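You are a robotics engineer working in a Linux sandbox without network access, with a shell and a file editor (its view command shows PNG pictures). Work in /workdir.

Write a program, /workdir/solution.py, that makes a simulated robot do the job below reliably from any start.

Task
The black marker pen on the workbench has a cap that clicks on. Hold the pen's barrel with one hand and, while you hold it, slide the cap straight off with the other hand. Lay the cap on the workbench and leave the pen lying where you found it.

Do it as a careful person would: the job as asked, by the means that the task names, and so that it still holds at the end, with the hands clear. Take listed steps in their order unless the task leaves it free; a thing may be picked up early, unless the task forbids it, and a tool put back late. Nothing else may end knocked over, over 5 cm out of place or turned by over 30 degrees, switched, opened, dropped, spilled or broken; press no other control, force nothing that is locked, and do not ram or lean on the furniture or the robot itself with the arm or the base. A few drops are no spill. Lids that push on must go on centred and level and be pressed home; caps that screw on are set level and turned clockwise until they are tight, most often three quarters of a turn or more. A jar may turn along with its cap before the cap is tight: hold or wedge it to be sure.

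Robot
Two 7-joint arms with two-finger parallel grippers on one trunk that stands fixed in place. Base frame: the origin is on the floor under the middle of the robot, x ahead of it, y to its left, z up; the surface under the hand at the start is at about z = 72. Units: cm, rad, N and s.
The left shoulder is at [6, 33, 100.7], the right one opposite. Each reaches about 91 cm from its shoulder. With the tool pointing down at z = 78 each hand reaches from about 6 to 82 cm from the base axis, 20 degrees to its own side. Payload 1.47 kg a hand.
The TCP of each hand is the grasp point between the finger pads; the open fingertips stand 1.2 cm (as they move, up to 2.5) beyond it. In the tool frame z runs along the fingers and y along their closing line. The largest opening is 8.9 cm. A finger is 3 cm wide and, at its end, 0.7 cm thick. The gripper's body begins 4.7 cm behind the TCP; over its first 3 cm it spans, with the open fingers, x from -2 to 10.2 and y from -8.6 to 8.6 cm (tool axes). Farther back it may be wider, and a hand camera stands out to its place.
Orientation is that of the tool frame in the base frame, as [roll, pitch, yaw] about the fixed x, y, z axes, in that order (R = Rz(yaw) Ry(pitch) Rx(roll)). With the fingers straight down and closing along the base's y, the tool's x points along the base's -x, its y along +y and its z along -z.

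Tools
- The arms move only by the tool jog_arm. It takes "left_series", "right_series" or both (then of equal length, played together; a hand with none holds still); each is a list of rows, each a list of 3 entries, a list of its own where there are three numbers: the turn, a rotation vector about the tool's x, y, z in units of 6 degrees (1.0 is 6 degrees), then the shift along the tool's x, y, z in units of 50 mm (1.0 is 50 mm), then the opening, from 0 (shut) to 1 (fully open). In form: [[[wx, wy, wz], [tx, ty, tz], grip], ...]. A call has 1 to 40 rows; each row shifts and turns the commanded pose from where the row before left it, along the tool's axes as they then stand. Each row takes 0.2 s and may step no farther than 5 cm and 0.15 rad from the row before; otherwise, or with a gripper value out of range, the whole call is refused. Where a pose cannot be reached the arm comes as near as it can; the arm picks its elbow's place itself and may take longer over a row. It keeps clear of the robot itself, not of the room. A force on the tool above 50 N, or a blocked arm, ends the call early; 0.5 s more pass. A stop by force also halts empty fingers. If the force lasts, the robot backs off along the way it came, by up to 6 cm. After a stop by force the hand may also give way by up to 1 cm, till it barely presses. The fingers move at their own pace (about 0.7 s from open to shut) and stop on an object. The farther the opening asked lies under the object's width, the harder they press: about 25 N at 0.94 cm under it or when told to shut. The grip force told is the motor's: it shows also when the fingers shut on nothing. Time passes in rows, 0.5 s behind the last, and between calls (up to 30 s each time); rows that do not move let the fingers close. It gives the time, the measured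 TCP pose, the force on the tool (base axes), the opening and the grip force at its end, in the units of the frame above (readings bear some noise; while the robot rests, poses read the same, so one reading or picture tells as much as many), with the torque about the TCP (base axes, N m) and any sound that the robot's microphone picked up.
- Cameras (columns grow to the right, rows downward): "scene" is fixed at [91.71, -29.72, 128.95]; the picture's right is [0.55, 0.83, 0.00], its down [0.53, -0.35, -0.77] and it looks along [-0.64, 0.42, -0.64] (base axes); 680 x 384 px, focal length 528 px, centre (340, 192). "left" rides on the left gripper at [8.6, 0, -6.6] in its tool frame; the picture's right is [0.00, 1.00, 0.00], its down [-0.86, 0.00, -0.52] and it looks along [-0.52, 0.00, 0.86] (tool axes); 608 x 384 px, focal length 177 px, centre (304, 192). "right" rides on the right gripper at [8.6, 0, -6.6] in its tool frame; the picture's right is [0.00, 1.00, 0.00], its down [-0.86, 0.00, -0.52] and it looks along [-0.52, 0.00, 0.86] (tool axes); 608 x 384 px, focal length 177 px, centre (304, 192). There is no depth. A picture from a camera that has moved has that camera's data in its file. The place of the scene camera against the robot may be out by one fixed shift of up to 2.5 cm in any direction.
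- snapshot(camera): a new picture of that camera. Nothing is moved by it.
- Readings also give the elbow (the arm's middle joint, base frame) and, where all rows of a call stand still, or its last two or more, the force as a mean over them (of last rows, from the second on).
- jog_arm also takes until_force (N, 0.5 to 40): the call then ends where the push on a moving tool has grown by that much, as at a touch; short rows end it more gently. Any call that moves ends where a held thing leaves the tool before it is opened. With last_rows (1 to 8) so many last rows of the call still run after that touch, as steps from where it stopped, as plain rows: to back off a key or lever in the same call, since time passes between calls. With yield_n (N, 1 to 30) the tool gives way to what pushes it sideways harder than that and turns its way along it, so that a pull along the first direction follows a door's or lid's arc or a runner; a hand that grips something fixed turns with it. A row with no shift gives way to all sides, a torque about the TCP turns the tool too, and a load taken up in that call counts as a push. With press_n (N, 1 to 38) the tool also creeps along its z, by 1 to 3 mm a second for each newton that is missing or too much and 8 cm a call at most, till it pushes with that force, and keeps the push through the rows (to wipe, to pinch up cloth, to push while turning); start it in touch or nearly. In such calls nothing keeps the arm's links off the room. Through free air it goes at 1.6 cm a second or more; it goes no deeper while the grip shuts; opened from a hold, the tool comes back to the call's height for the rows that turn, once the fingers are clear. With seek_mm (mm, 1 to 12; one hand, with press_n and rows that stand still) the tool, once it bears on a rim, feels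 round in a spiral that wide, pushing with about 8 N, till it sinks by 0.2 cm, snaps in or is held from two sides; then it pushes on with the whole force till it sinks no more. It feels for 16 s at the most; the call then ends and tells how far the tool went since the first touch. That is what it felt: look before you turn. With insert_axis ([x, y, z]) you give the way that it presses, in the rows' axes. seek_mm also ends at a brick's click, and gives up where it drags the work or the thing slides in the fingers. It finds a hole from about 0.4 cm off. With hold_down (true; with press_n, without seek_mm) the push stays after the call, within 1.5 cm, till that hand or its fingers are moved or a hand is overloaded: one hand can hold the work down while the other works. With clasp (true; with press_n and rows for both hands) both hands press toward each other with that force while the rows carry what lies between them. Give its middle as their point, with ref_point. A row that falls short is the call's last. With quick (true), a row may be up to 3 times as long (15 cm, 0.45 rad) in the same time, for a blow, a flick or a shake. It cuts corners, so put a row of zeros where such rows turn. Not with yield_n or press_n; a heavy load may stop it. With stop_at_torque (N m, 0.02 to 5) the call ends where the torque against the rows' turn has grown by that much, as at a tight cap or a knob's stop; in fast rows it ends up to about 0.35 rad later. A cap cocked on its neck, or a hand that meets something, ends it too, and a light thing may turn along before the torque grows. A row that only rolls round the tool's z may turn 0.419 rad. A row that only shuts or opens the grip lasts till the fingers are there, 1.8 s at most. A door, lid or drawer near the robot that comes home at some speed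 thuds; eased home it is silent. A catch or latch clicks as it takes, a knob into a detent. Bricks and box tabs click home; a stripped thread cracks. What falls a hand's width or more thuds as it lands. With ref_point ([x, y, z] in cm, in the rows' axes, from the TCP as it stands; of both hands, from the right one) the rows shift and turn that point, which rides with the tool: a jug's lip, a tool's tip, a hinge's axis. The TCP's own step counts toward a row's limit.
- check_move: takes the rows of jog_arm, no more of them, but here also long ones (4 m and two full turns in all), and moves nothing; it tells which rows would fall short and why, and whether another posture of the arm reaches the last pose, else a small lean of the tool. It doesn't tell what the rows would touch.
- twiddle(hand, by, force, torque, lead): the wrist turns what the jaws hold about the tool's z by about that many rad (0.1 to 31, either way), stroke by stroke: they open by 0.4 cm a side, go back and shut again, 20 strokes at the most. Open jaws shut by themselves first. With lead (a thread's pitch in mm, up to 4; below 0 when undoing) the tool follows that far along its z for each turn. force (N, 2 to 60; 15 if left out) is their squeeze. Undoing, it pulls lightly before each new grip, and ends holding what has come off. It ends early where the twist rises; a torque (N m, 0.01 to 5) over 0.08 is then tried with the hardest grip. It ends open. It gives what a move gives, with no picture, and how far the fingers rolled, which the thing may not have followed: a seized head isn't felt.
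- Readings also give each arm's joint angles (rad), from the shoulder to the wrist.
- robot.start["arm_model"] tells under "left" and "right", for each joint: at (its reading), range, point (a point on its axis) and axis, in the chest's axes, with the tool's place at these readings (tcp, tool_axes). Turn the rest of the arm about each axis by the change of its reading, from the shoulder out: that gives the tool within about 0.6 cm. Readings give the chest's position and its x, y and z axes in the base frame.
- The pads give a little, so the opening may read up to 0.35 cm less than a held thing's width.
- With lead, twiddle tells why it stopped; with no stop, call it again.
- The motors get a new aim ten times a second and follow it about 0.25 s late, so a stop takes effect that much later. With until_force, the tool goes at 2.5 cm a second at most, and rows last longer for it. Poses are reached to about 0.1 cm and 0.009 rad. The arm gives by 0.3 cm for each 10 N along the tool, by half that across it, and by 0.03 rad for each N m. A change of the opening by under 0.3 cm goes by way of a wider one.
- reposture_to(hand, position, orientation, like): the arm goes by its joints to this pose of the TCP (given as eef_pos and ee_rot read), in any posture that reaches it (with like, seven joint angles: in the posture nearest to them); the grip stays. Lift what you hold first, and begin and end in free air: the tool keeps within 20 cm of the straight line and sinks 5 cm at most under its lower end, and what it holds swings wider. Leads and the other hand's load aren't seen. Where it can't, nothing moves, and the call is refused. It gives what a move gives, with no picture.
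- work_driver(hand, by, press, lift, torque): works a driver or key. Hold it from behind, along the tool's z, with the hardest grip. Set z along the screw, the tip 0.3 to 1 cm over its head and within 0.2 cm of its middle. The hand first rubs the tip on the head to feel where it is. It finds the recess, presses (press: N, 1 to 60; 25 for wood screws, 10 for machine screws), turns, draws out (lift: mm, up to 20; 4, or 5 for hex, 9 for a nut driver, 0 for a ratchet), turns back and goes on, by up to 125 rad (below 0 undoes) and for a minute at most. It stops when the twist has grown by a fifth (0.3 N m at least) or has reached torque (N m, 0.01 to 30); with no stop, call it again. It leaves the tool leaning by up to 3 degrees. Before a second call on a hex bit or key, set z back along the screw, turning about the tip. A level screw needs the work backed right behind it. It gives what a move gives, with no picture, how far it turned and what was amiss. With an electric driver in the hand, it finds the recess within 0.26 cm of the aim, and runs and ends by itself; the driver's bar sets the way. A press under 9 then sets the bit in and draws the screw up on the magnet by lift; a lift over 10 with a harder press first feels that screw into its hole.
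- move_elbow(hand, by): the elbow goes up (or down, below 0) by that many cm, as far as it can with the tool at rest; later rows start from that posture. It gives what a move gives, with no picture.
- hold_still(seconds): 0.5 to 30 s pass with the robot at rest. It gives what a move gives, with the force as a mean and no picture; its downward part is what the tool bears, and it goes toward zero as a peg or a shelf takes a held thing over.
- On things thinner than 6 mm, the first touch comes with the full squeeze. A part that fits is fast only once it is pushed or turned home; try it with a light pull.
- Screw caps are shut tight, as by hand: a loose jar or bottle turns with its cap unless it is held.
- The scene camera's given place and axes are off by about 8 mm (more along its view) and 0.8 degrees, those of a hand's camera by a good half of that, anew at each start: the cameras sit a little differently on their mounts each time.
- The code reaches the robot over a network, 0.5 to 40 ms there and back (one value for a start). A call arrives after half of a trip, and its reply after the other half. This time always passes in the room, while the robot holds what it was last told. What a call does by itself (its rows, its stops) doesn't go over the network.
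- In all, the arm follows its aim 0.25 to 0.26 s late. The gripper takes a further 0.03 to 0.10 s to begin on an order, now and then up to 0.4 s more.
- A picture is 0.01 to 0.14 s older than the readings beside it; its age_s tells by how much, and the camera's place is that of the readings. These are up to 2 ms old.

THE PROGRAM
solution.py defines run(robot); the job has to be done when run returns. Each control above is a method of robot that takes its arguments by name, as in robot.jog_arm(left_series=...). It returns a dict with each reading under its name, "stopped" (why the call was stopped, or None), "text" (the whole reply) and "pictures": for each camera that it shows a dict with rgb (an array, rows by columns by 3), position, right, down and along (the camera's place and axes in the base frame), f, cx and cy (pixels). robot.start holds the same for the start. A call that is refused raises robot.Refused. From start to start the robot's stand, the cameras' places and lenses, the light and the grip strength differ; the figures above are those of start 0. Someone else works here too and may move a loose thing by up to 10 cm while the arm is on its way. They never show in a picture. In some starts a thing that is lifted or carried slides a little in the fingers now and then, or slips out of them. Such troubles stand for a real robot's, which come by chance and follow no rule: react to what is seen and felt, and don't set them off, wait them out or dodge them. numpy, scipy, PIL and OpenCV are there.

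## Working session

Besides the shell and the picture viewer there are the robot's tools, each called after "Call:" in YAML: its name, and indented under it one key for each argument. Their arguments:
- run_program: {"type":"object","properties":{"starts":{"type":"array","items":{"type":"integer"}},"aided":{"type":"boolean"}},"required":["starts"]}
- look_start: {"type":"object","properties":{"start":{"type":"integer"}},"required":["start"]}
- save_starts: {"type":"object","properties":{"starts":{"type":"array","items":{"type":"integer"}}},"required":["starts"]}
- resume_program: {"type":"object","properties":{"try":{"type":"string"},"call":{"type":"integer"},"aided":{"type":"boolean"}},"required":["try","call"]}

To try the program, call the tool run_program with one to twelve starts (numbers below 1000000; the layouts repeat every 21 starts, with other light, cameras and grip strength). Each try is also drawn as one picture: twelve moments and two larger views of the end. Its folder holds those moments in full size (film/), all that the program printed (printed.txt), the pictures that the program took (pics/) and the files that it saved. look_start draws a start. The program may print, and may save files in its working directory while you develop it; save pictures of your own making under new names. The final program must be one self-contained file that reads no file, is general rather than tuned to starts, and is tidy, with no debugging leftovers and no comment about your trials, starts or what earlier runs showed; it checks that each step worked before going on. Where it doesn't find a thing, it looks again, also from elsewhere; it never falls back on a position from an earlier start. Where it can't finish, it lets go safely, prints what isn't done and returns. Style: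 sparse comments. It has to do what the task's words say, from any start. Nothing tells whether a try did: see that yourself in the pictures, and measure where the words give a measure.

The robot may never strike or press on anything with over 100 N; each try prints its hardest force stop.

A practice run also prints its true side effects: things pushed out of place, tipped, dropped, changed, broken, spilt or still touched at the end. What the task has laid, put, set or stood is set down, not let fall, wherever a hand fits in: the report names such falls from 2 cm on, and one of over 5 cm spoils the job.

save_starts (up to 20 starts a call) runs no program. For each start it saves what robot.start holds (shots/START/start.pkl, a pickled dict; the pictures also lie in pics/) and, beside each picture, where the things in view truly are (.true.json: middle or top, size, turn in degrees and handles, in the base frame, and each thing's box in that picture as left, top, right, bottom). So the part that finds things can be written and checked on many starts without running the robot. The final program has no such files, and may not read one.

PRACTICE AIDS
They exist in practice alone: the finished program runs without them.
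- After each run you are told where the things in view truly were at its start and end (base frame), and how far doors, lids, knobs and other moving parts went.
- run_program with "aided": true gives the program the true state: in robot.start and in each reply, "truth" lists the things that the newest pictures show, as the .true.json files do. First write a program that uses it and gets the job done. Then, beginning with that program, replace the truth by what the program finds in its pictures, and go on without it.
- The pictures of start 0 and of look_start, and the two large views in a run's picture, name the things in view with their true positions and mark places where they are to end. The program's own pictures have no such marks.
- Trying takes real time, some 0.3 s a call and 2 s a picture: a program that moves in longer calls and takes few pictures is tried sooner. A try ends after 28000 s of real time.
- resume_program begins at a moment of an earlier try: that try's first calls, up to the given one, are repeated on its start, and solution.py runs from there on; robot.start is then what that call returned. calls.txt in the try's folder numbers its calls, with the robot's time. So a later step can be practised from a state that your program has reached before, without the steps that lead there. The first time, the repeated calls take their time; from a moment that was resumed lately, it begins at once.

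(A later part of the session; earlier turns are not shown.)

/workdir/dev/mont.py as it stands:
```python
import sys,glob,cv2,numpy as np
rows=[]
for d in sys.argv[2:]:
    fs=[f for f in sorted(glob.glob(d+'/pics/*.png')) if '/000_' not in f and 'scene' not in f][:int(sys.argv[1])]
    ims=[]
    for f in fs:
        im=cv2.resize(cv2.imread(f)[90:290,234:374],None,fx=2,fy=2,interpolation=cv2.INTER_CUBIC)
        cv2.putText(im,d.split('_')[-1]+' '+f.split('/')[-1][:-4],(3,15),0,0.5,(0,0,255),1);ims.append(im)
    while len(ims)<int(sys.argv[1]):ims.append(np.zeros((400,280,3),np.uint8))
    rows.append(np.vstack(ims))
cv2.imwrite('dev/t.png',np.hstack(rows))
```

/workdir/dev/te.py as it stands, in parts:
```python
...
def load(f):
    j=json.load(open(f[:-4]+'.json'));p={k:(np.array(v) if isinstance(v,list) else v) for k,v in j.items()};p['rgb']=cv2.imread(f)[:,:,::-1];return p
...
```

```bash
cd /workdir; ls runs/006_start6; cut -c1-200 runs/006_start10/log.txt; for d in runs/006*; do echo $d; grep -E "snap|find_|free" $d/log.txt | cut -c1-150; done; python dev/mont.py 4 runs/006*
```

```text
calls.txt
film
film.png
log.txt
pics
printed.txt
solution.py
find_pen Pen(band=array([54.56,  2.77, 72.76]), axis=array([-0.,  1.,  0.]), front=np.float64(3.8893784865068435))
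  1.2 jog left 2 [46.11, 19.76, 92.26] [3.14, 0.0, -3.14] gap 3.78 8.89 F [-0.6, -1.0, -0.1] 
  7.2 rep left 0 [46.03, 20.05, 92.03] [3.14, 0.002, 1.569] gap 3.78 8.89 F [-0.5, 0.0, 0.5] 
  8.4 jog right 2 [46.08, -20.01, 92.01] [-3.141, 0.002, 3.138] gap 3.78 3.82 F [-0.4, 0.2, 0.7] 
  14.1 rep right 0 [46.01, -20.03, 92.05] [-3.142, 0.003, -1.571] gap 3.78 3.82 F [0.2, -0.5, 1.0] 
  15.2 jog left 2 [45.96, 24.63, 89.92] [3.14, 0.002, 1.569] gap 3.78 3.82 F [-0.3, -0.5, -0.9] 
  17.7 jog right 10 [54.48, 7.73, 84.6] [-3.142, -0.009, -1.573] gap 3.78 3.82 F [0.2, -0.8, -0.8] 
  snap right TRUTH {'pen': ([55.1, 1.7, 72.8], 0.0), 'cap': ([55.1, 5.6, 72.8], 0.0)}
find_pen Pen(band=array([55.16,  3.18, 72.76]), axis=array([0.02, 1.  , 0.  ]), front=np.float64(3.9500618532257166))
  20.2 jog right 4 [55.07, -1.89, 78.81] [-3.14, 0.338, -1.585] gap 3.78 3.82 F [-0.4, 1.5, 0.5] 
  snap right TRUTH {'pen': ([55.1, 1.7, 72.8], 0.0), 'cap': ([55.1, 5.6, 72.8], 0.0)}
find_pen Pen(band=array([55.24,  2.69, 72.76]), axis=array([0.04, 1.  , 0.  ]), front=np.float64(4.04803795149219))
  21.9 jog right 1 [55.22, -1.83, 77.46] [3.14, 0.328, -1.587] gap 3.78 3.82 F [0.8, -0.1, 0.1] 
  22.7 jog right 1 [55.13, -1.9, 77.45] [-3.14, 0.337, -1.585] gap 3.78 3.82 F [0.1, -0.8, -0.9] 
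  26.6 jog right 23 [55.14, -1.67, 74.8] [-3.141, 0.335, -1.585] gap 3.78 3.82 F [-0.5, -0.7, 0.8] stopped in row 17 (right hand): the force on the tool changed by as much as was asked; the
  27.3 jog right 1 [55.0, -1.7, 74.89] [-3.141, 0.335, -1.585] gap 3.78 3.82 F [0.5, 0.2, 0.2] 
  29.4 jog right 7 [55.02, -1.69, 74.9] [-3.141, 0.335, -1.585] gap 3.78 1.45 F [0.18, -0.09, -0.15] 
  32.2 jog left 7 [55.49, 7.98, 81.88] [3.14, 0.33, 1.555] gap 3.78 1.45 F [-0.7, 0.3, -0.3] 
  snap left TRUTH {'pen': ([55.1, 1.7, 72.8], 0.0), 'cap': ([55.1, 5.6, 72.8], 0.0)}
free_spot [55.22 12.18 72.73]
  34.3 jog left 4 [54.85, 6.22, 77.31] [3.14, 0.33, 1.555] gap 3.78 1.45 F [-0.1, -0.8, -0.5] 
  35.1 jog left 1 [55.09, 6.12, 77.24] [-3.134, 0.334, 1.557] gap 3.78 1.45 F [0.2, -0.8, -0.3] 
  38.8 jog left 23 [55.14, 6.02, 74.78] [-3.136, 0.334, 1.559] gap 3.78 1.45 F [-0.7, -0.6, -0.3] stopped in row 16 (left hand): the force on the tool changed by as much as was asked; the 
  39.5 jog left 1 [55.05, 5.97, 74.83] [-3.136, 0.334, 1.559] gap 3.78 1.45 F [-0.5, 0.1, -0.2] 
  41.7 jog left 7 [55.05, 5.98, 74.9] [-3.138, 0.334, 1.559] gap 1.76 1.45 F [0.04, 0.02, 0.36] 
  45.2 jog left 15 [55.21, 10.1, 74.89] [-3.138, 0.334, 1.559] gap 1.76 1.45 F [-0.1, -0.1, -0.4]  heard: pop
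  46.2 jog left 2 [55.13, 10.1, 75.5] [-3.138, 0.334, 1.557] gap 1.76 1.45 F [0.4, -0.5, -0.1] 
  47.5 jog left 4 [55.3, 12.72, 75.54] [-3.138, 0.334, 1.559] gap 1.76 1.45 F [0.2, 0.0, -0.1] 
  49.1 jog left 8 [55.34, 12.76, 74.87] [-3.138, 0.334, 1.559] gap 1.76 1.45 F [0.6, 0.4, 0.7] stopped in row 5 (left hand): the force on the tool changed by as much as was asked; the c
  51.9 jog left 8 [55.31, 12.74, 74.87] [-3.138, 0.334, 1.557] gap 3.8 1.45 F [0.01, 0.1, -0.05] 
  54.6 jog right 9 [55.0, -1.67, 74.91] [-3.141, 0.335, -1.585] gap 3.8 3.8 F [0.0, -0.01, 0.02] 
  56.0 jog left 4 [55.01, 12.79, 81.65] [-3.138, 0.332, 1.557] gap 3.8 3.8 F [1.1, 0.5, -0.2] 
  57.3 jog right 4 [55.0, -1.52, 81.79] [-3.14, 0.335, -1.585] gap 3.8 3.8 F [0.0, 0.1, 0.0] 
  59.8 jog left 6 [45.89, 24.69, 90.15] [3.141, 0.007, 1.576] gap 3.8 3.8 F [0.5, -0.3, -0.2] 
  61.3 jog right 4 [55.1, 8.28, 85.09] [3.14, -0.003, -1.59] gap 3.8 3.8 F [0.2, 0.7, -0.4] 
  snap right TRUTH {'pen': ([55.0, 1.7, 72.7], 0.0), 'cap': ([55.3, 12.4, 72.7], -1.0)}
find_pen Pen(band=array([55.03,  3.2 , 72.71]), axis=array([0., 1., 0.]), front=np.float64(2.545120010532288))
find_cap [55.21 12.12 72.71]
  64.5 jog right 11 [46.08, -20.52, 89.73] [-3.14, 0.009, -1.571] gap 3.8 3.8 F [-0.6, 0.0, -0.6] 
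  66.2 jog left 2 [46.27, 20.25, 89.93] [3.138, -0.005, 1.567] gap 3.8 3.8 F [-0.6, -0.5, -0.3] 
runs/006_start10
find_pen Pen(band=array([54.56,  2.77, 72.76]), axis=array([-0.,  1.,  0.]), front=np.float64(3.8893784865068435))
  snap right TRUTH {'pen': ([55.1, 1.7, 72.8], 0.0), 'cap': ([55.1, 5.6, 72.8], 0.0)}
find_pen Pen(band=array([55.16,  3.18, 72.76]), axis=array([0.02, 1.  , 0.  ]), front=np.float64(3.9500618532257166))
  snap right TRUTH {'pen': ([55.1, 1.7, 72.8], 0.0), 'cap': ([55.1, 5.6, 72.8], 0.0)}
find_pen Pen(band=array([55.24,  2.69, 72.76]), axis=array([0.04, 1.  , 0.  ]), front=np.float64(4.04803795149219))
  snap left TRUTH {'pen': ([55.1, 1.7, 72.8], 0.0), 'cap': ([55.1, 5.6, 72.8], 0.0)}
free_spot [55.22 12.18 72.73]
  snap right TRUTH {'pen': ([55.0, 1.7, 72.7], 0.0), 'cap': ([55.3, 12.4, 72.7], -1.0)}
find_pen Pen(band=array([55.03,  3.2 , 72.71]), axis=array([0., 1., 0.]), front=np.float64(2.545120010532288))
find_cap [55.21 12.12 72.71]
runs/006_start11
find_pen Pen(band=array([54.97,  3.2 , 72.76]), axis=array([0.05, 1.  , 0.  ]), front=np.float64(4.0289443086952845))
  snap right TRUTH {'pen': ([55.1, 1.7, 72.8], 0.0), 'cap': ([55.1, 5.6, 72.8], 0.0)}
find_pen Pen(band=array([55.05,  3.19, 72.76]), axis=array([0.01, 1.  , 0.  ]), front=np.float64(3.9985713658545845))
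  snap right TRUTH {'pen': ([55.1, 1.7, 72.8], 0.0), 'cap': ([55.1, 5.6, 72.8], 0.0)}
find_pen Pen(band=array([55.23,  2.63, 72.76]), axis=array([0.06, 1.  , 0.  ]), front=np.float64(3.8624777493869153))
  snap left TRUTH {'pen': ([54.9, 1.7, 72.8], 1.0), 'cap': ([54.9, 5.6, 72.8], 1.0)}
free_spot [54.97 12.19 72.72]
  snap right TRUTH {'pen': ([55.1, 1.7, 72.7], 1.0), 'cap': ([55.1, 12.1, 72.7], -1.0)}
find_pen Pen(band=array([55.08,  3.26, 72.74]), axis=array([-0.,  1.,  0.]), front=np.float64(2.066562273900861))
find_cap [54.77 11.71 72.74]
runs/006_start12
find_pen Pen(band=array([54.45,  3.36, 72.76]), axis=array([0.01, 1.  , 0.  ]), front=np.float64(3.983967111959113))
  snap right TRUTH {'pen': ([55.1, 1.7, 72.8], 0.0), 'cap': ([55.1, 5.6, 72.8], 0.0)}
find_pen Pen(band=array([55.2 ,  3.18, 72.76]), axis=array([0.02, 1.  , 0.  ]), front=np.float64(4.044067443605564))
  snap right TRUTH {'pen': ([55.1, 1.7, 72.8], 0.0), 'cap': ([55.1, 5.6, 72.8], 0.0)}
find_pen Pen(band=array([55.07,  2.84, 72.76]), axis=array([0.02, 1.  , 0.  ]), front=np.float64(4.188084927305591))
  snap left TRUTH {'pen': ([55.0, 1.7, 72.8], 0.0), 'cap': ([55.0, 5.6, 72.8], 0.0)}
free_spot [55.14 12.19 72.72]
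  snap right TRUTH {'pen': ([54.8, 1.7, 72.7], -1.0), 'cap': ([55.2, 12.1, 72.7], -1.0)}
find_pen Pen(band=array([54.75,  3.27, 72.75]), axis=array([0.01, 1.  , 0.  ]), front=np.float64(2.450670961912045))
find_cap [54.98 11.96 72.75]
runs/006_start6
find_pen Pen(band=array([49.92,  3.12, 72.76]), axis=array([0.03, 1.  , 0.  ]), front=np.float64(4.052672867814599))
  snap right TRUTH {'pen': ([50.1, 1.7, 72.8], 0.0), 'cap': ([50.1, 5.6, 72.8], 0.0)}
find_pen Pen(band=array([50.16,  2.92, 72.76]), axis=array([0.02, 1.  , 0.  ]), front=np.float64(4.0926602860746435))
  snap right TRUTH {'pen': ([50.1, 1.7, 72.8], 0.0), 'cap': ([50.1, 5.6, 72.8], 0.0)}
find_pen Pen(band=array([50.21,  2.77, 72.76]), axis=array([0.04, 1.  , 0.  ]), front=np.float64(4.244756046435499))
  snap left TRUTH {'pen': ([50.1, 1.7, 72.8], 0.0), 'cap': ([50.1, 5.6, 72.8], 0.0)}
free_spot [50.22 11.92 72.74]
  snap right TRUTH {'pen': ([50.2, 1.7, 72.7], 0.0), 'cap': ([50.2, 12.1, 72.7], -1.0)}
find_pen Pen(band=array([50.33,  2.9 , 72.73]), axis=array([0.03, 1.  , 0.  ]), front=np.float64(2.49867887568458))
find_cap [50.17 11.66 72.73]
runs/006_start8
find_pen Pen(band=array([50.  ,  2.75, 72.76]), axis=array([0.02, 1.  , 0.  ]), front=np.float64(3.993264615231683))
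  snap right TRUTH {'pen': ([50.1, 1.7, 72.8], 0.0), 'cap': ([50.1, 5.6, 72.8], 0.0)}
find_pen Pen(band=array([50.05,  3.49, 72.76]), axis=array([0.01, 1.  , 0.  ]), front=np.float64(3.9021750773804156))
  snap right TRUTH {'pen': ([50.1, 1.7, 72.8], 0.0), 'cap': ([50.1, 5.6, 72.8], 0.0)}
find_pen Pen(band=array([50.15,  2.86, 72.76]), axis=array([0.04, 1.  , 0.  ]), front=np.float64(4.003498520541606))
  snap left TRUTH {'pen': ([49.9, 1.7, 72.8], 0.0), 'cap': ([49.9, 5.6, 72.8], 0.0)}
free_spot [50.02 12.49 72.72]
  snap right TRUTH {'pen': ([50.1, 1.7, 72.7], 0.0), 'cap': ([49.9, 12.4, 72.7], -1.0)}
find_pen Pen(band=array([50.06,  3.45, 72.71]), axis=array([0.01, 1.  , 0.  ]), front=np.float64(2.1111805350629953))
find_cap [49.66 11.99 72.71]
runs/006_start9
find_pen Pen(band=array([55.64,  2.69, 72.76]), axis=array([0.03, 1.  , 0.  ]), front=np.float64(4.036895464965197))
  snap right TRUTH {'pen': ([55.1, 1.7, 72.8], 0.0), 'cap': ([55.1, 5.6, 72.8], 0.0)}
find_pen Pen(band=array([55.35,  3.56, 72.76]), axis=array([0.04, 1.  , 0.  ]), front=np.float64(3.862109299734523))
  snap right TRUTH {'pen': ([55.1, 1.7, 72.8], 0.0), 'cap': ([55.1, 5.6, 72.8], 0.0)}
find_pen Pen(band=array([55.1 ,  2.59, 72.76]), axis=array([0., 1., 0.]), front=np.float64(3.997119967168601))
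  snap left TRUTH {'pen': ([55.4, 1.7, 72.8], -1.0), 'cap': ([55.5, 5.6, 72.8], -1.0)}
free_spot [55.81 12.55 72.73]
  snap right TRUTH {'pen': ([55.4, 1.7, 72.7], 1.0), 'cap': ([55.8, 12.1, 72.7], -3.0)}
find_pen Pen(band=array([55.35,  3.64, 72.71]), axis=array([-0.01,  1.  ,  0.  ]), front=np.float64(2.3555238394571774))
find_cap [55.72 12.17 72.71]
```

View /workdir/runs/006_start6/film.png

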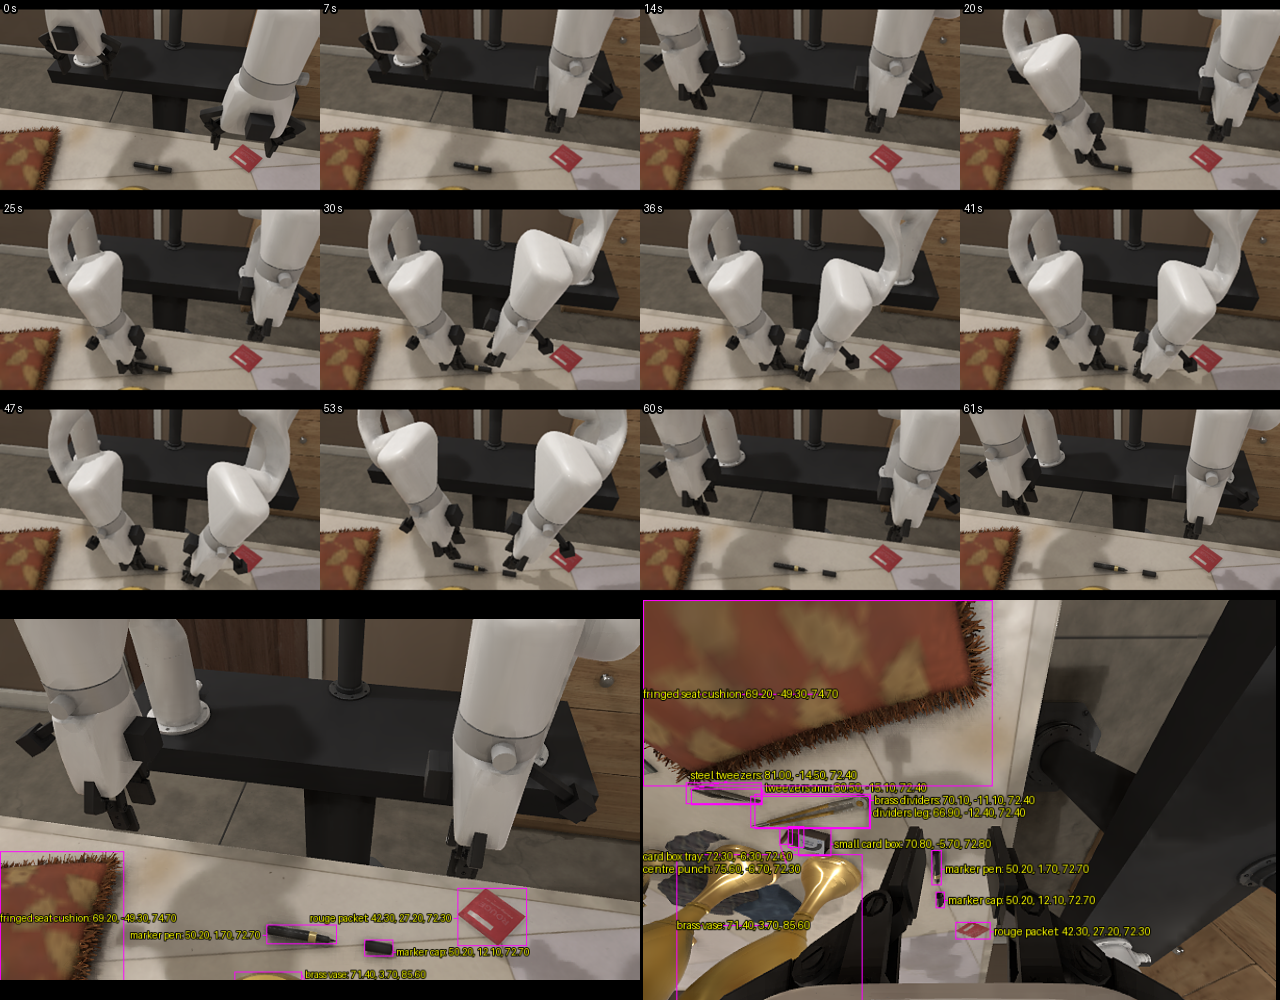

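Call:
run_program:
  starts: [14,15,16,17,18,19,20,21]
  aided: true

```text
start 14: the program ran to its end; ended at 62 s after 34 calls; force stops 0; side effects: none; picture: runs/007_start14/film.png
truly, at the start (base frame, cm): marker pen middle [55.1, 1.7, 72.8], turned 0.0 degrees; rouge packet middle [47.3, 27.2, 72.3], turned -128.0 degrees; marker cap middle [55.1, 5.6, 72.8], turned 0.0 degrees; brass vase middle [76.4, 3.7, 85.6], turned 10.0 degrees; small card box middle [75.8, -5.7, 72.8], turned -22.0 degrees; card box tray middle [77.3, -6.3, 72.6], slid to 1.7 (shut 0.0, open 3.2); brass dividers middle [75.1, -11.1, 72.4], turned 14.0 degrees; dividers leg middle [71.9, -12.4, 72.4], turned to 0.0 degrees (shut 0.0, open 70.0); brass vase middle [91.8, 1.1, 85.6], turned -40.0 degrees
truly, at the end (base frame, cm): marker pen middle [55.4, 1.7, 72.7], turned 0.0 degrees; rouge packet middle [47.3, 27.2, 72.3], turned -128.0 degrees; marker cap middle [55.3, 11.9, 72.7], turned -1.0 degrees; dividers leg middle [71.9, -12.4, 72.4], turned to 0.0 degrees (shut 0.0, open 70.0); brass dividers middle [75.1, -11.1, 72.4], turned 14.0 degrees; brass vase middle [76.4, 3.7, 85.6], turned 10.0 degrees; small card box middle [75.8, -5.7, 72.8], turned -22.0 degrees; card box tray middle [77.3, -6.3, 72.6], slid to 1.7 (shut 0.0, open 3.2); centre punch middle [80.6, -6.7, 72.3], turned -136.0 degrees; fringed seat cushion middle [74.2, -49.3, 74.7]; tweezers arm middle [85.5, -15.1, 72.4], turned to -0.0 degrees (shut 0.0, open 6.0); steel tweezers middle [86.0, -14.5, 72.4], turned -16.0 degrees
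truly, parts that move: card box tray slides from 0 (shut) to 32 (open) mm: 17 at the start, 17 to 17 on the way, 17 at the end; dividers leg turns from 0 (shut) to 70 (open) degrees: 0 at the start, 0 to 0 on the way, 0 at the end; tweezers arm turns from 0 (shut) to 6 (open) degrees: -0 at the start, -0 to -0 on the way, -0 at the end
Done: the cap lies on the bench and the pen where it was found.

start 15: the program ran to its end; ended at 61 s after 33 calls; force stops 0; side effects: none; picture: runs/007_start15/film.png
truly, at the start (base frame, cm): marker pen middle [55.1, 1.7, 72.8], turned 0.0 degrees; rouge packet middle [47.3, 27.2, 72.3], turned -128.0 degrees; dividers leg middle [71.9, -12.4, 72.4], turned to 0.0 degrees (shut 0.0, open 70.0); brass dividers middle [75.1, -11.1, 72.4], turned 14.0 degrees; marker cap middle [55.1, 5.6, 72.8], turned 0.0 degrees; small card box middle [75.8, -5.7, 72.8], turned -22.0 degrees; fringed seat cushion middle [74.2, -49.3, 74.7]; brass vase middle [76.4, 3.7, 85.6], turned 10.0 degrees; tweezers arm middle [85.5, -15.1, 72.4], turned to -0.0 degrees (shut 0.0, open 6.0); steel tweezers middle [86.0, -14.5, 72.4], turned -16.0 degrees
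truly, at the end (base frame, cm): marker pen middle [55.1, 1.7, 72.7], turned 2.0 degrees; rouge packet middle [47.3, 27.2, 72.3], turned -128.0 degrees; marker cap middle [55.4, 12.7, 72.7], turned -1.0 degrees; dividers leg middle [71.9, -12.4, 72.4], turned to 0.0 degrees (shut 0.0, open 70.0); brass dividers middle [75.1, -11.1, 72.4], turned 14.0 degrees; brass vase middle [76.4, 3.7, 85.6], turned 10.0 degrees; small card box middle [75.8, -5.7, 72.8], turned -22.0 degrees; card box tray middle [77.3, -6.3, 72.6], slid to 1.7 (shut 0.0, open 3.2); centre punch middle [80.6, -6.7, 72.3], turned -136.0 degrees; fringed seat cushion middle [74.2, -49.3, 74.7]; tweezers arm middle [85.5, -15.1, 72.4], turned to -0.0 degrees (shut 0.0, open 6.0); steel tweezers middle [86.0, -14.5, 72.4], turned -16.0 degrees
truly, parts that move: dividers leg turns from 0 (shut) to 70 (open) degrees: 0 at the start, 0 to 0 on the way, 0 at the end; tweezers arm turns from 0 (shut) to 6 (open) degrees: -0 at the start, -0 to -0 on the way, -0 at the end; card box tray slides from 0 (shut) to 32 (open) mm: 17 at the start, 17 to 17 on the way, 17 at the end
Done: the cap lies on the bench and the pen where it was found.

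start 16: the program ran to its end; ended at 60 s after 32 calls; force stops 0; side effects: none; picture: runs/007_start16/film.png
truly, at the start (base frame, cm): marker pen middle [55.1, 1.7, 72.8], turned 0.0 degrees; rouge packet middle [47.3, 27.2, 72.3], turned -128.0 degrees; marker cap middle [55.1, 5.6, 72.8], turned 0.0 degrees; dividers leg middle [71.9, -12.4, 72.4], turned to 0.0 degrees (shut 0.0, open 70.0); brass dividers middle [75.1, -11.1, 72.4], turned 14.0 degrees; brass vase middle [76.4, 3.7, 85.6], turned 10.0 degrees; fringed seat cushion middle [74.2, -49.3, 74.7]; small card box middle [75.8, -5.7, 72.8], turned -22.0 degrees; card box tray middle [77.3, -6.3, 72.6], slid to 1.7 (shut 0.0, open 3.2)
truly, at the end (base frame, cm): marker pen middle [55.8, 1.7, 72.7], turned 177.0 degrees; rouge packet middle [47.3, 27.2, 72.3], turned -128.0 degrees; marker cap middle [55.4, 12.0, 72.7], turned 0.0 degrees; dividers leg middle [71.9, -12.4, 72.4], turned to 0.0 degrees (shut 0.0, open 70.0); brass dividers middle [75.1, -11.1, 72.4], turned 14.0 degrees; brass vase middle [76.4, 3.7, 85.6], turned 10.0 degrees; small card box middle [75.8, -5.7, 72.8], turned -22.0 degrees; card box tray middle [77.3, -6.3, 72.6], slid to 1.7 (shut 0.0, open 3.2); centre punch middle [80.6, -6.7, 72.3], turned -136.0 degrees; fringed seat cushion middle [74.2, -49.3, 74.7]; tweezers arm middle [85.5, -15.1, 72.4], turned to -0.0 degrees (shut 0.0, open 6.0); steel tweezers middle [86.0, -14.5, 72.4], turned -16.0 degrees
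truly, parts that move: dividers leg turns from 0 (shut) to 70 (open) degrees: 0 at the start, 0 to 0 on the way, 0 at the end; card box tray slides from 0 (shut) to 32 (open) mm: 17 at the start, 17 to 17 on the way, 17 at the end; tweezers arm turns from 0 (shut) to 6 (open) degrees: -0 at the start, -0 to -0 on the way, -0 at the end
Done: the cap lies on the bench and the pen where it was found.

start 17: the program ran to its end; ended at 61 s after 33 calls; force stops 0; side effects: none; picture: runs/007_start17/film.png
truly, at the start (base frame, cm): marker pen middle [55.1, 1.7, 72.8], turned 0.0 degrees; rouge packet middle [47.3, 27.2, 72.3], turned -128.0 degrees; brass vase middle [76.4, 3.7, 85.6], turned 10.0 degrees; marker cap middle [55.1, 5.6, 72.8], turned 0.0 degrees; small card box middle [75.8, -5.7, 72.8], turned -22.0 degrees; card box tray middle [77.3, -6.3, 72.6], slid to 1.7 (shut 0.0, open 3.2); brass vase middle [91.8, 1.1, 85.6], turned -40.0 degrees; brass dividers middle [75.1, -11.1, 72.4], turned 14.0 degrees; dividers leg middle [71.9, -12.4, 72.4], turned to 0.0 degrees (shut 0.0, open 70.0); centre punch middle [80.6, -6.7, 72.3], turned -136.0 degrees; denim rag middle [97.0, 15.6, 72.2], its own corners [[88.4, 21.7, 72.1], [89.4, 7.4, 72.1], [104.9, 10.6, 72.1], [103.4, 22.8, 72.3]], 100% lying open
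truly, at the end (base frame, cm): marker pen middle [54.9, 1.7, 72.7], turned -1.0 degrees; rouge packet middle [47.3, 27.2, 72.3], turned -128.0 degrees; marker cap middle [55.3, 11.9, 72.7], turned -1.0 degrees; dividers leg middle [71.9, -12.4, 72.4], turned to 0.0 degrees (shut 0.0, open 70.0); brass dividers middle [75.1, -11.1, 72.4], turned 14.0 degrees; brass vase middle [76.4, 3.7, 85.6], turned 10.0 degrees; small card box middle [75.8, -5.7, 72.8], turned -22.0 degrees; card box tray middle [77.3, -6.3, 72.6], slid to 1.7 (shut 0.0, open 3.2); centre punch middle [80.6, -6.7, 72.3], turned -136.0 degrees; fringed seat cushion middle [74.2, -49.3, 74.7]; tweezers arm middle [85.5, -15.1, 72.4], turned to -0.0 degrees (shut 0.0, open 6.0); steel tweezers middle [86.0, -14.5, 72.4], turned -16.0 degrees
truly, parts that move: card box tray slides from 0 (shut) to 32 (open) mm: 17 at the start, 17 to 17 on the way, 17 at the end; dividers leg turns from 0 (shut) to 70 (open) degrees: 0 at the start, 0 to 0 on the way, 0 at the end; tweezers arm turns from 0 (shut) to 6 (open) degrees: -0 at the start, -0 to -0 on the way, -0 at the end
Done: the cap lies on the bench and the pen where it was found.

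start 18: the program ran to its end; ended at 60 s after 33 calls; force stops 0; side effects: none; picture: runs/007_start18/film.png
truly, at the start (base frame, cm): marker pen middle [55.1, 1.7, 72.8], turned 0.0 degrees; dividers leg middle [71.9, -12.4, 72.4], turned to 0.0 degrees (shut 0.0, open 70.0); brass dividers middle [75.1, -11.1, 72.4], turned 14.0 degrees; rouge packet middle [47.3, 27.2, 72.3], turned -128.0 degrees; small card box middle [75.8, -5.7, 72.8], turned -22.0 degrees; card box tray middle [77.3, -6.3, 72.6], slid to 1.7 (shut 0.0, open 3.2); brass vase middle [76.4, 3.7, 85.6], turned 10.0 degrees; marker cap middle [55.1, 5.6, 72.8], turned 0.0 degrees; tweezers arm middle [85.5, -15.1, 72.4], turned to -0.0 degrees (shut 0.0, open 6.0); fringed seat cushion middle [74.2, -49.3, 74.7]; steel tweezers middle [86.0, -14.5, 72.4], turned -16.0 degrees; brass vase middle [91.8, 1.1, 85.6], turned -40.0 degrees
truly, at the end (base frame, cm): marker pen middle [55.2, 1.7, 72.7], turned -1.0 degrees; rouge packet middle [47.3, 27.2, 72.3], turned -128.0 degrees; marker cap middle [55.4, 12.2, 72.7], turned -2.0 degrees; dividers leg middle [71.9, -12.4, 72.4], turned to 0.0 degrees (shut 0.0, open 70.0); brass dividers middle [75.1, -11.1, 72.4], turned 14.0 degrees; brass vase middle [76.4, 3.7, 85.6], turned 10.0 degrees; small card box middle [75.8, -5.7, 72.8], turned -22.0 degrees; card box tray middle [77.3, -6.3, 72.6], slid to 1.7 (shut 0.0, open 3.2); centre punch middle [80.6, -6.7, 72.3], turned -136.0 degrees; fringed seat cushion middle [74.2, -49.3, 74.7]; tweezers arm middle [85.5, -15.1, 72.4], turned to -0.0 degrees (shut 0.0, open 6.0); steel tweezers middle [86.0, -14.5, 72.4], turned -16.0 degrees
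truly, parts that move: dividers leg turns from 0 (shut) to 70 (open) degrees: 0 at the start, 0 to 0 on the way, 0 at the end; card box tray slides from 0 (shut) to 32 (open) mm: 17 at the start, 17 to 17 on the way, 17 at the end; tweezers arm turns from 0 (shut) to 6 (open) degrees: -0 at the start, -0 to -0 on the way, -0 at the end
Done: the cap lies on the bench and the pen where it was found.

start 19: the program ran to its end; ended at 61 s after 32 calls; force stops 0; side effects: none; picture: runs/007_start19/film.png
truly, at the start (base frame, cm): marker pen middle [55.1, 1.7, 72.8], turned 0.0 degrees; rouge packet middle [47.3, 27.2, 72.3], turned -128.0 degrees; dividers leg middle [71.9, -12.4, 72.4], turned to 0.0 degrees (shut 0.0, open 70.0); brass dividers middle [75.1, -11.1, 72.4], turned 14.0 degrees; marker cap middle [55.1, 5.6, 72.8], turned 0.0 degrees; small card box middle [75.8, -5.7, 72.8], turned -22.0 degrees; brass vase middle [76.4, 3.7, 85.6], turned 10.0 degrees; card box tray middle [77.3, -6.3, 72.6], slid to 1.7 (shut 0.0, open 3.2); centre punch middle [80.6, -6.7, 72.3], turned -136.0 degrees; tweezers arm middle [85.5, -15.1, 72.4], turned to -0.0 degrees (shut 0.0, open 6.0); steel tweezers middle [86.0, -14.5, 72.4], turned -16.0 degrees; fringed seat cushion middle [74.2, -49.3, 74.7]; brass vase middle [91.8, 1.1, 85.6], turned -40.0 degrees
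truly, at the end (base frame, cm): marker pen middle [55.1, 1.7, 72.7], turned 174.0 degrees; rouge packet middle [47.3, 27.2, 72.3], turned -128.0 degrees; marker cap middle [55.2, 12.1, 72.7], turned -2.0 degrees; dividers leg middle [71.9, -12.4, 72.4], turned to 0.0 degrees (shut 0.0, open 70.0); brass dividers middle [75.1, -11.1, 72.4], turned 14.0 degrees; brass vase middle [76.4, 3.7, 85.6], turned 10.0 degrees; small card box middle [75.8, -5.7, 72.8], turned -22.0 degrees; card box tray middle [77.3, -6.3, 72.6], slid to 1.7 (shut 0.0, open 3.2); centre punch middle [80.6, -6.7, 72.3], turned -136.0 degrees; fringed seat cushion middle [74.2, -49.3, 74.7]; tweezers arm middle [85.5, -15.1, 72.4], turned to -0.0 degrees (shut 0.0, open 6.0); steel tweezers middle [86.0, -14.5, 72.4], turned -16.0 degrees
truly, parts that move: dividers leg turns from 0 (shut) to 70 (open) degrees: 0 at the start, 0 to 0 on the way, 0 at the end; card box tray slides from 0 (shut) to 32 (open) mm: 17 at the start, 17 to 17 on the way, 17 at the end; tweezers arm turns from 0 (shut) to 6 (open) degrees: -0 at the start, -0 to -0 on the way, -0 at the end
Done: the cap lies on the bench and the pen where it was found.

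start 20: the program ran to its end; ended at 62 s after 34 calls; force stops 0; side effects: none; picture: runs/007_start20/film.png
truly, at the start (base frame, cm): marker pen middle [55.1, 1.7, 72.8], turned 0.0 degrees; dividers leg middle [71.9, -12.4, 72.4], turned to 0.0 degrees (shut 0.0, open 70.0); brass dividers middle [75.1, -11.1, 72.4], turned 14.0 degrees; rouge packet middle [47.3, 27.2, 72.3], turned -128.0 degrees; brass vase middle [76.4, 3.7, 85.6], turned 10.0 degrees; small card box middle [75.8, -5.7, 72.8], turned -22.0 degrees; card box tray middle [77.3, -6.3, 72.6], slid to 1.7 (shut 0.0, open 3.2); marker cap middle [55.1, 5.6, 72.8], turned 0.0 degrees; centre punch middle [80.6, -6.7, 72.3], turned -136.0 degrees; tweezers arm middle [85.5, -15.1, 72.4], turned to -0.0 degrees (shut 0.0, open 6.0); steel tweezers middle [86.0, -14.5, 72.4], turned -16.0 degrees; fringed seat cushion middle [74.2, -49.3, 74.7]; brass vase middle [91.8, 1.1, 85.6], turned -40.0 degrees
truly, at the end (base frame, cm): marker pen middle [54.7, 1.7, 72.7], turned 2.0 degrees; rouge packet middle [47.3, 27.2, 72.3], turned -128.0 degrees; marker cap middle [55.3, 12.0, 72.7], turned -1.0 degrees; dividers leg middle [71.9, -12.4, 72.4], turned to 0.0 degrees (shut 0.0, open 70.0); brass dividers middle [75.1, -11.1, 72.4], turned 14.0 degrees; brass vase middle [76.4, 3.7, 85.6], turned 10.0 degrees; small card box middle [75.8, -5.7, 72.8], turned -22.0 degrees; card box tray middle [77.3, -6.3, 72.6], slid to 1.7 (shut 0.0, open 3.2); centre punch middle [80.6, -6.7, 72.3], turned -136.0 degrees; fringed seat cushion middle [74.2, -49.3, 74.7]; tweezers arm middle [85.5, -15.1, 72.4], turned to -0.0 degrees (shut 0.0, open 6.0); steel tweezers middle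 [86.0, -14.5, 72.4], turned -16.0 degrees
truly, parts that move: dividers leg turns from 0 (shut) to 70 (open) degrees: 0 at the start, 0 to 0 on the way, 0 at the end; card box tray slides from 0 (shut) to 32 (open) mm: 17 at the start, 17 to 17 on the way, 17 at the end; tweezers arm turns from 0 (shut) to 6 (open) degrees: -0 at the start, -0 to -0 on the way, -0 at the end
Done: the cap lies on the bench and the pen where it was found.

start 21: the program ran to its end; ended at 63 s after 35 calls; force stops 0; side effects: none; picture: runs/007_start21/film.png
truly, at the start (base frame, cm): marker pen middle [60.1, 1.7, 72.8], turned 0.0 degrees; rouge packet middle [52.3, 27.2, 72.3], turned -128.0 degrees; marker cap middle [60.1, 5.6, 72.8], turned 0.0 degrees; dividers leg middle [76.9, -12.4, 72.4], turned to 0.0 degrees (shut 0.0, open 70.0); brass dividers middle [80.1, -11.1, 72.4], turned 14.0 degrees; small card box middle [80.8, -5.7, 72.8], turned -22.0 degrees; brass vase middle [81.4, 3.7, 85.6], turned 10.0 degrees; fringed seat cushion middle [79.2, -49.3, 74.7]; card box tray middle [82.3, -6.3, 72.6], slid to 1.7 (shut 0.0, open 3.2); centre punch middle [85.6, -6.7, 72.3], turned -136.0 degrees; tweezers arm middle [90.5, -15.1, 72.4], turned to -0.0 degrees (shut 0.0, open 6.0); steel tweezers middle [91.0, -14.5, 72.4], turned -16.0 degrees
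truly, at the end (base frame, cm): marker pen middle [60.1, 1.7, 72.7], turned 0.0 degrees; rouge packet middle [52.3, 27.2, 72.3], turned -128.0 degrees; marker cap middle [60.2, 12.2, 72.7], turned -2.0 degrees; dividers leg middle [76.9, -12.4, 72.4], turned to 0.0 degrees (shut 0.0, open 70.0); brass dividers middle [80.1, -11.1, 72.4], turned 14.0 degrees; brass vase middle [81.4, 3.7, 85.6], turned 10.0 degrees; small card box middle [80.8, -5.7, 72.8], turned -22.0 degrees; card box tray middle [82.3, -6.3, 72.6], slid to 1.7 (shut 0.0, open 3.2)
truly, parts that move: dividers leg turns from 0 (shut) to 70 (open) degrees: 0 at the start, 0 to 0 on the way, 0 at the end; card box tray slides from 0 (shut) to 32 (open) mm: 17 at the start, 17 to 17 on the way, 17 at the end; tweezers arm turns from 0 (shut) to 6 (open) degrees: -0 at the start, -0 to -0 on the way, -0 at the end
Done: the cap lies on the bench and the pen where it was found.
```

```bash
cd /workdir; for d in runs/007*; do echo $d; grep -E "snap" $d/log.txt | tail -2| cut -c1-150; grep -E "jog right (7|9) .*74\.[89]" $d/log.txt | cut -c1-120; done; cat shots/0/pics/000_left.true.json | python -c "
import json,sys
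for t in json.load(sys.stdin)['things']:
    if 'marker' in t['name']: print(t)"; python - <<'E'
import cv2,glob,numpy as np
ims=[]
for d in sorted(glob.glob('/workdir/runs/007*')):
    fs=[f for f in sorted(glob.glob(d+'/pics/*right.png')) if '/000_' not in f]
    col=[cv2.resize(cv2.imread(f)[40:240,264:344],None,fx=2.5,fy=2.5,interpolation=cv2.INTER_CUBIC) for f in (fs[0],fs[-1])]
    cv2.putText(col[0],d[-7:],(3,15),0,.5,(0,0,255),1)
    ims.append(np.vstack(col))
cv2.imwrite('/workdir/dev/t.png',np.hstack(ims))
E
```

```text
runs/007_start14
  snap left TRUTH {'pen': ([55.2, 1.7, 72.8], 1.0), 'cap': ([55.2, 5.6, 72.8], 1.0)}
  snap right TRUTH {'pen': ([55.4, 1.7, 72.7], 0.0), 'cap': ([55.3, 11.9, 72.7], -1.0)}
  52.5 jog right 9 [55.14, -1.88, 74.99] [3.141, 0.331, -1.586] gap 3.76 3.79 F [0.05, -0.05, 0.17] 
runs/007_start15
  snap left TRUTH {'pen': ([55.4, 1.7, 72.8], 0.0), 'cap': ([55.3, 5.6, 72.8], 0.0)}
  snap right TRUTH {'pen': ([55.1, 1.7, 72.7], 2.0), 'cap': ([55.4, 12.7, 72.7], -1.0)}
  28.1 jog right 7 [55.35, -1.68, 74.92] [-3.136, 0.33, -1.576] gap 3.75 1.45 F [0.04, 0.23, -0.01] 
  50.9 jog right 9 [55.34, -1.68, 74.94] [-3.136, 0.33, -1.576] gap 3.81 3.86 F [-0.06, -0.19, 0.25] 
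runs/007_start16
  snap left TRUTH {'pen': ([55.3, 1.7, 72.8], 1.0), 'cap': ([55.3, 5.6, 72.8], 1.0)}
  snap right TRUTH {'pen': ([55.8, 1.7, 72.7], 177.0), 'cap': ([55.4, 12.0, 72.7], 0.0)}
  27.1 jog right 7 [55.32, -1.83, 74.96] [3.138, 0.338, -1.573] gap 3.78 1.44 F [0.01, -0.14, 0.1] 
  50.0 jog right 9 [55.32, -1.82, 74.96] [3.138, 0.339, -1.573] gap 3.76 3.81 F [-0.14, -0.01, 0.05] 
runs/007_start17
  snap left TRUTH {'pen': ([55.1, 1.7, 72.8], 1.0), 'cap': ([55.1, 5.6, 72.8], 1.0)}
  snap right TRUTH {'pen': ([54.9, 1.7, 72.7], -1.0), 'cap': ([55.3, 11.9, 72.7], -1.0)}
  28.7 jog right 7 [55.11, -1.78, 74.97] [-3.14, 0.333, -1.586] gap 3.73 1.44 F [0.14, 0.18, 0.22] 
  51.1 jog right 9 [55.1, -1.8, 74.98] [-3.14, 0.335, -1.586] gap 3.74 3.84 F [-0.12, 0.12, 0.11] 
runs/007_start18
  snap left TRUTH {'pen': ([55.1, 1.7, 72.8], -1.0), 'cap': ([55.1, 5.6, 72.8], -1.0)}
  snap right TRUTH {'pen': ([55.2, 1.7, 72.7], -1.0), 'cap': ([55.4, 12.2, 72.7], -2.0)}
  27.4 jog right 7 [54.97, -1.98, 74.88] [3.14, 0.335, -1.602] gap 3.75 1.45 F [0.08, -0.06, 0.0] 
  49.8 jog right 9 [54.96, -1.98, 74.88] [3.14, 0.335, -1.602] gap 3.78 3.79 F [-0.01, 0.06, 0.2] 
runs/007_start19
  snap left TRUTH {'pen': ([54.9, 1.7, 72.8], 0.0), 'cap': ([54.9, 5.6, 72.8], 0.0)}
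  snap right TRUTH {'pen': ([55.1, 1.7, 72.7], 174.0), 'cap': ([55.2, 12.1, 72.7], -2.0)}
  29.2 jog right 7 [54.73, -2.34, 74.88] [-3.14, 0.33, -1.599] gap 3.74 1.45 F [-0.07, -0.06, -0.1] 
  51.2 jog right 9 [54.72, -2.34, 74.9] [-3.14, 0.332, -1.599] gap 3.79 3.81 F [0.22, 0.05, 0.11] 
runs/007_start20
  snap left TRUTH {'pen': ([55.1, 1.7, 72.8], 0.0), 'cap': ([55.1, 5.6, 72.8], 0.0)}
  snap right TRUTH {'pen': ([54.7, 1.7, 72.7], 2.0), 'cap': ([55.3, 12.0, 72.7], -1.0)}
  28.9 jog right 7 [54.99, -2.36, 74.93] [3.136, 0.33, -1.593] gap 3.75 1.44 F [0.05, -0.01, -0.17] 
  52.5 jog right 9 [54.98, -2.36, 74.93] [3.136, 0.33, -1.593] gap 3.79 3.81 F [0.22, 0.16, 0.01] 
runs/007_start21
  snap left TRUTH {'pen': ([59.9, 1.7, 72.8], 0.0), 'cap': ([59.9, 5.6, 72.8], 0.0)}
  snap right TRUTH {'pen': ([60.1, 1.7, 72.7], 0.0), 'cap': ([60.2, 12.2, 72.7], -2.0)}
  30.7 jog right 7 [59.85, -1.71, 74.9] [3.138, 0.333, -1.595] gap 3.77 1.47 F [-0.03, 0.01, 0.09] 
  53.6 jog right 9 [59.85, -1.7, 74.9] [3.138, 0.333, -1.595] gap 3.79 3.8 F [0.02, -0.05, -0.01] 
{'name': 'marker pen', 'centre': [60.1, 1.7, 72.8], 'size': [1.5, 1.5, 9.4], 'yaw': 0.0, 'tilt': 89, 'foot_top_z': [71.7, 73.8], 'box': [190, 180, 224, 188]}
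{'name': 'marker cap', 'centre': [60.1, 5.6, 72.8], 'size': [1.7, 1.8, 3.6], 'yaw': 0.0, 'tilt': 90, 'foot_top_z': [71.6, 73.9], 'box': [224, 180, 244, 189]}
```

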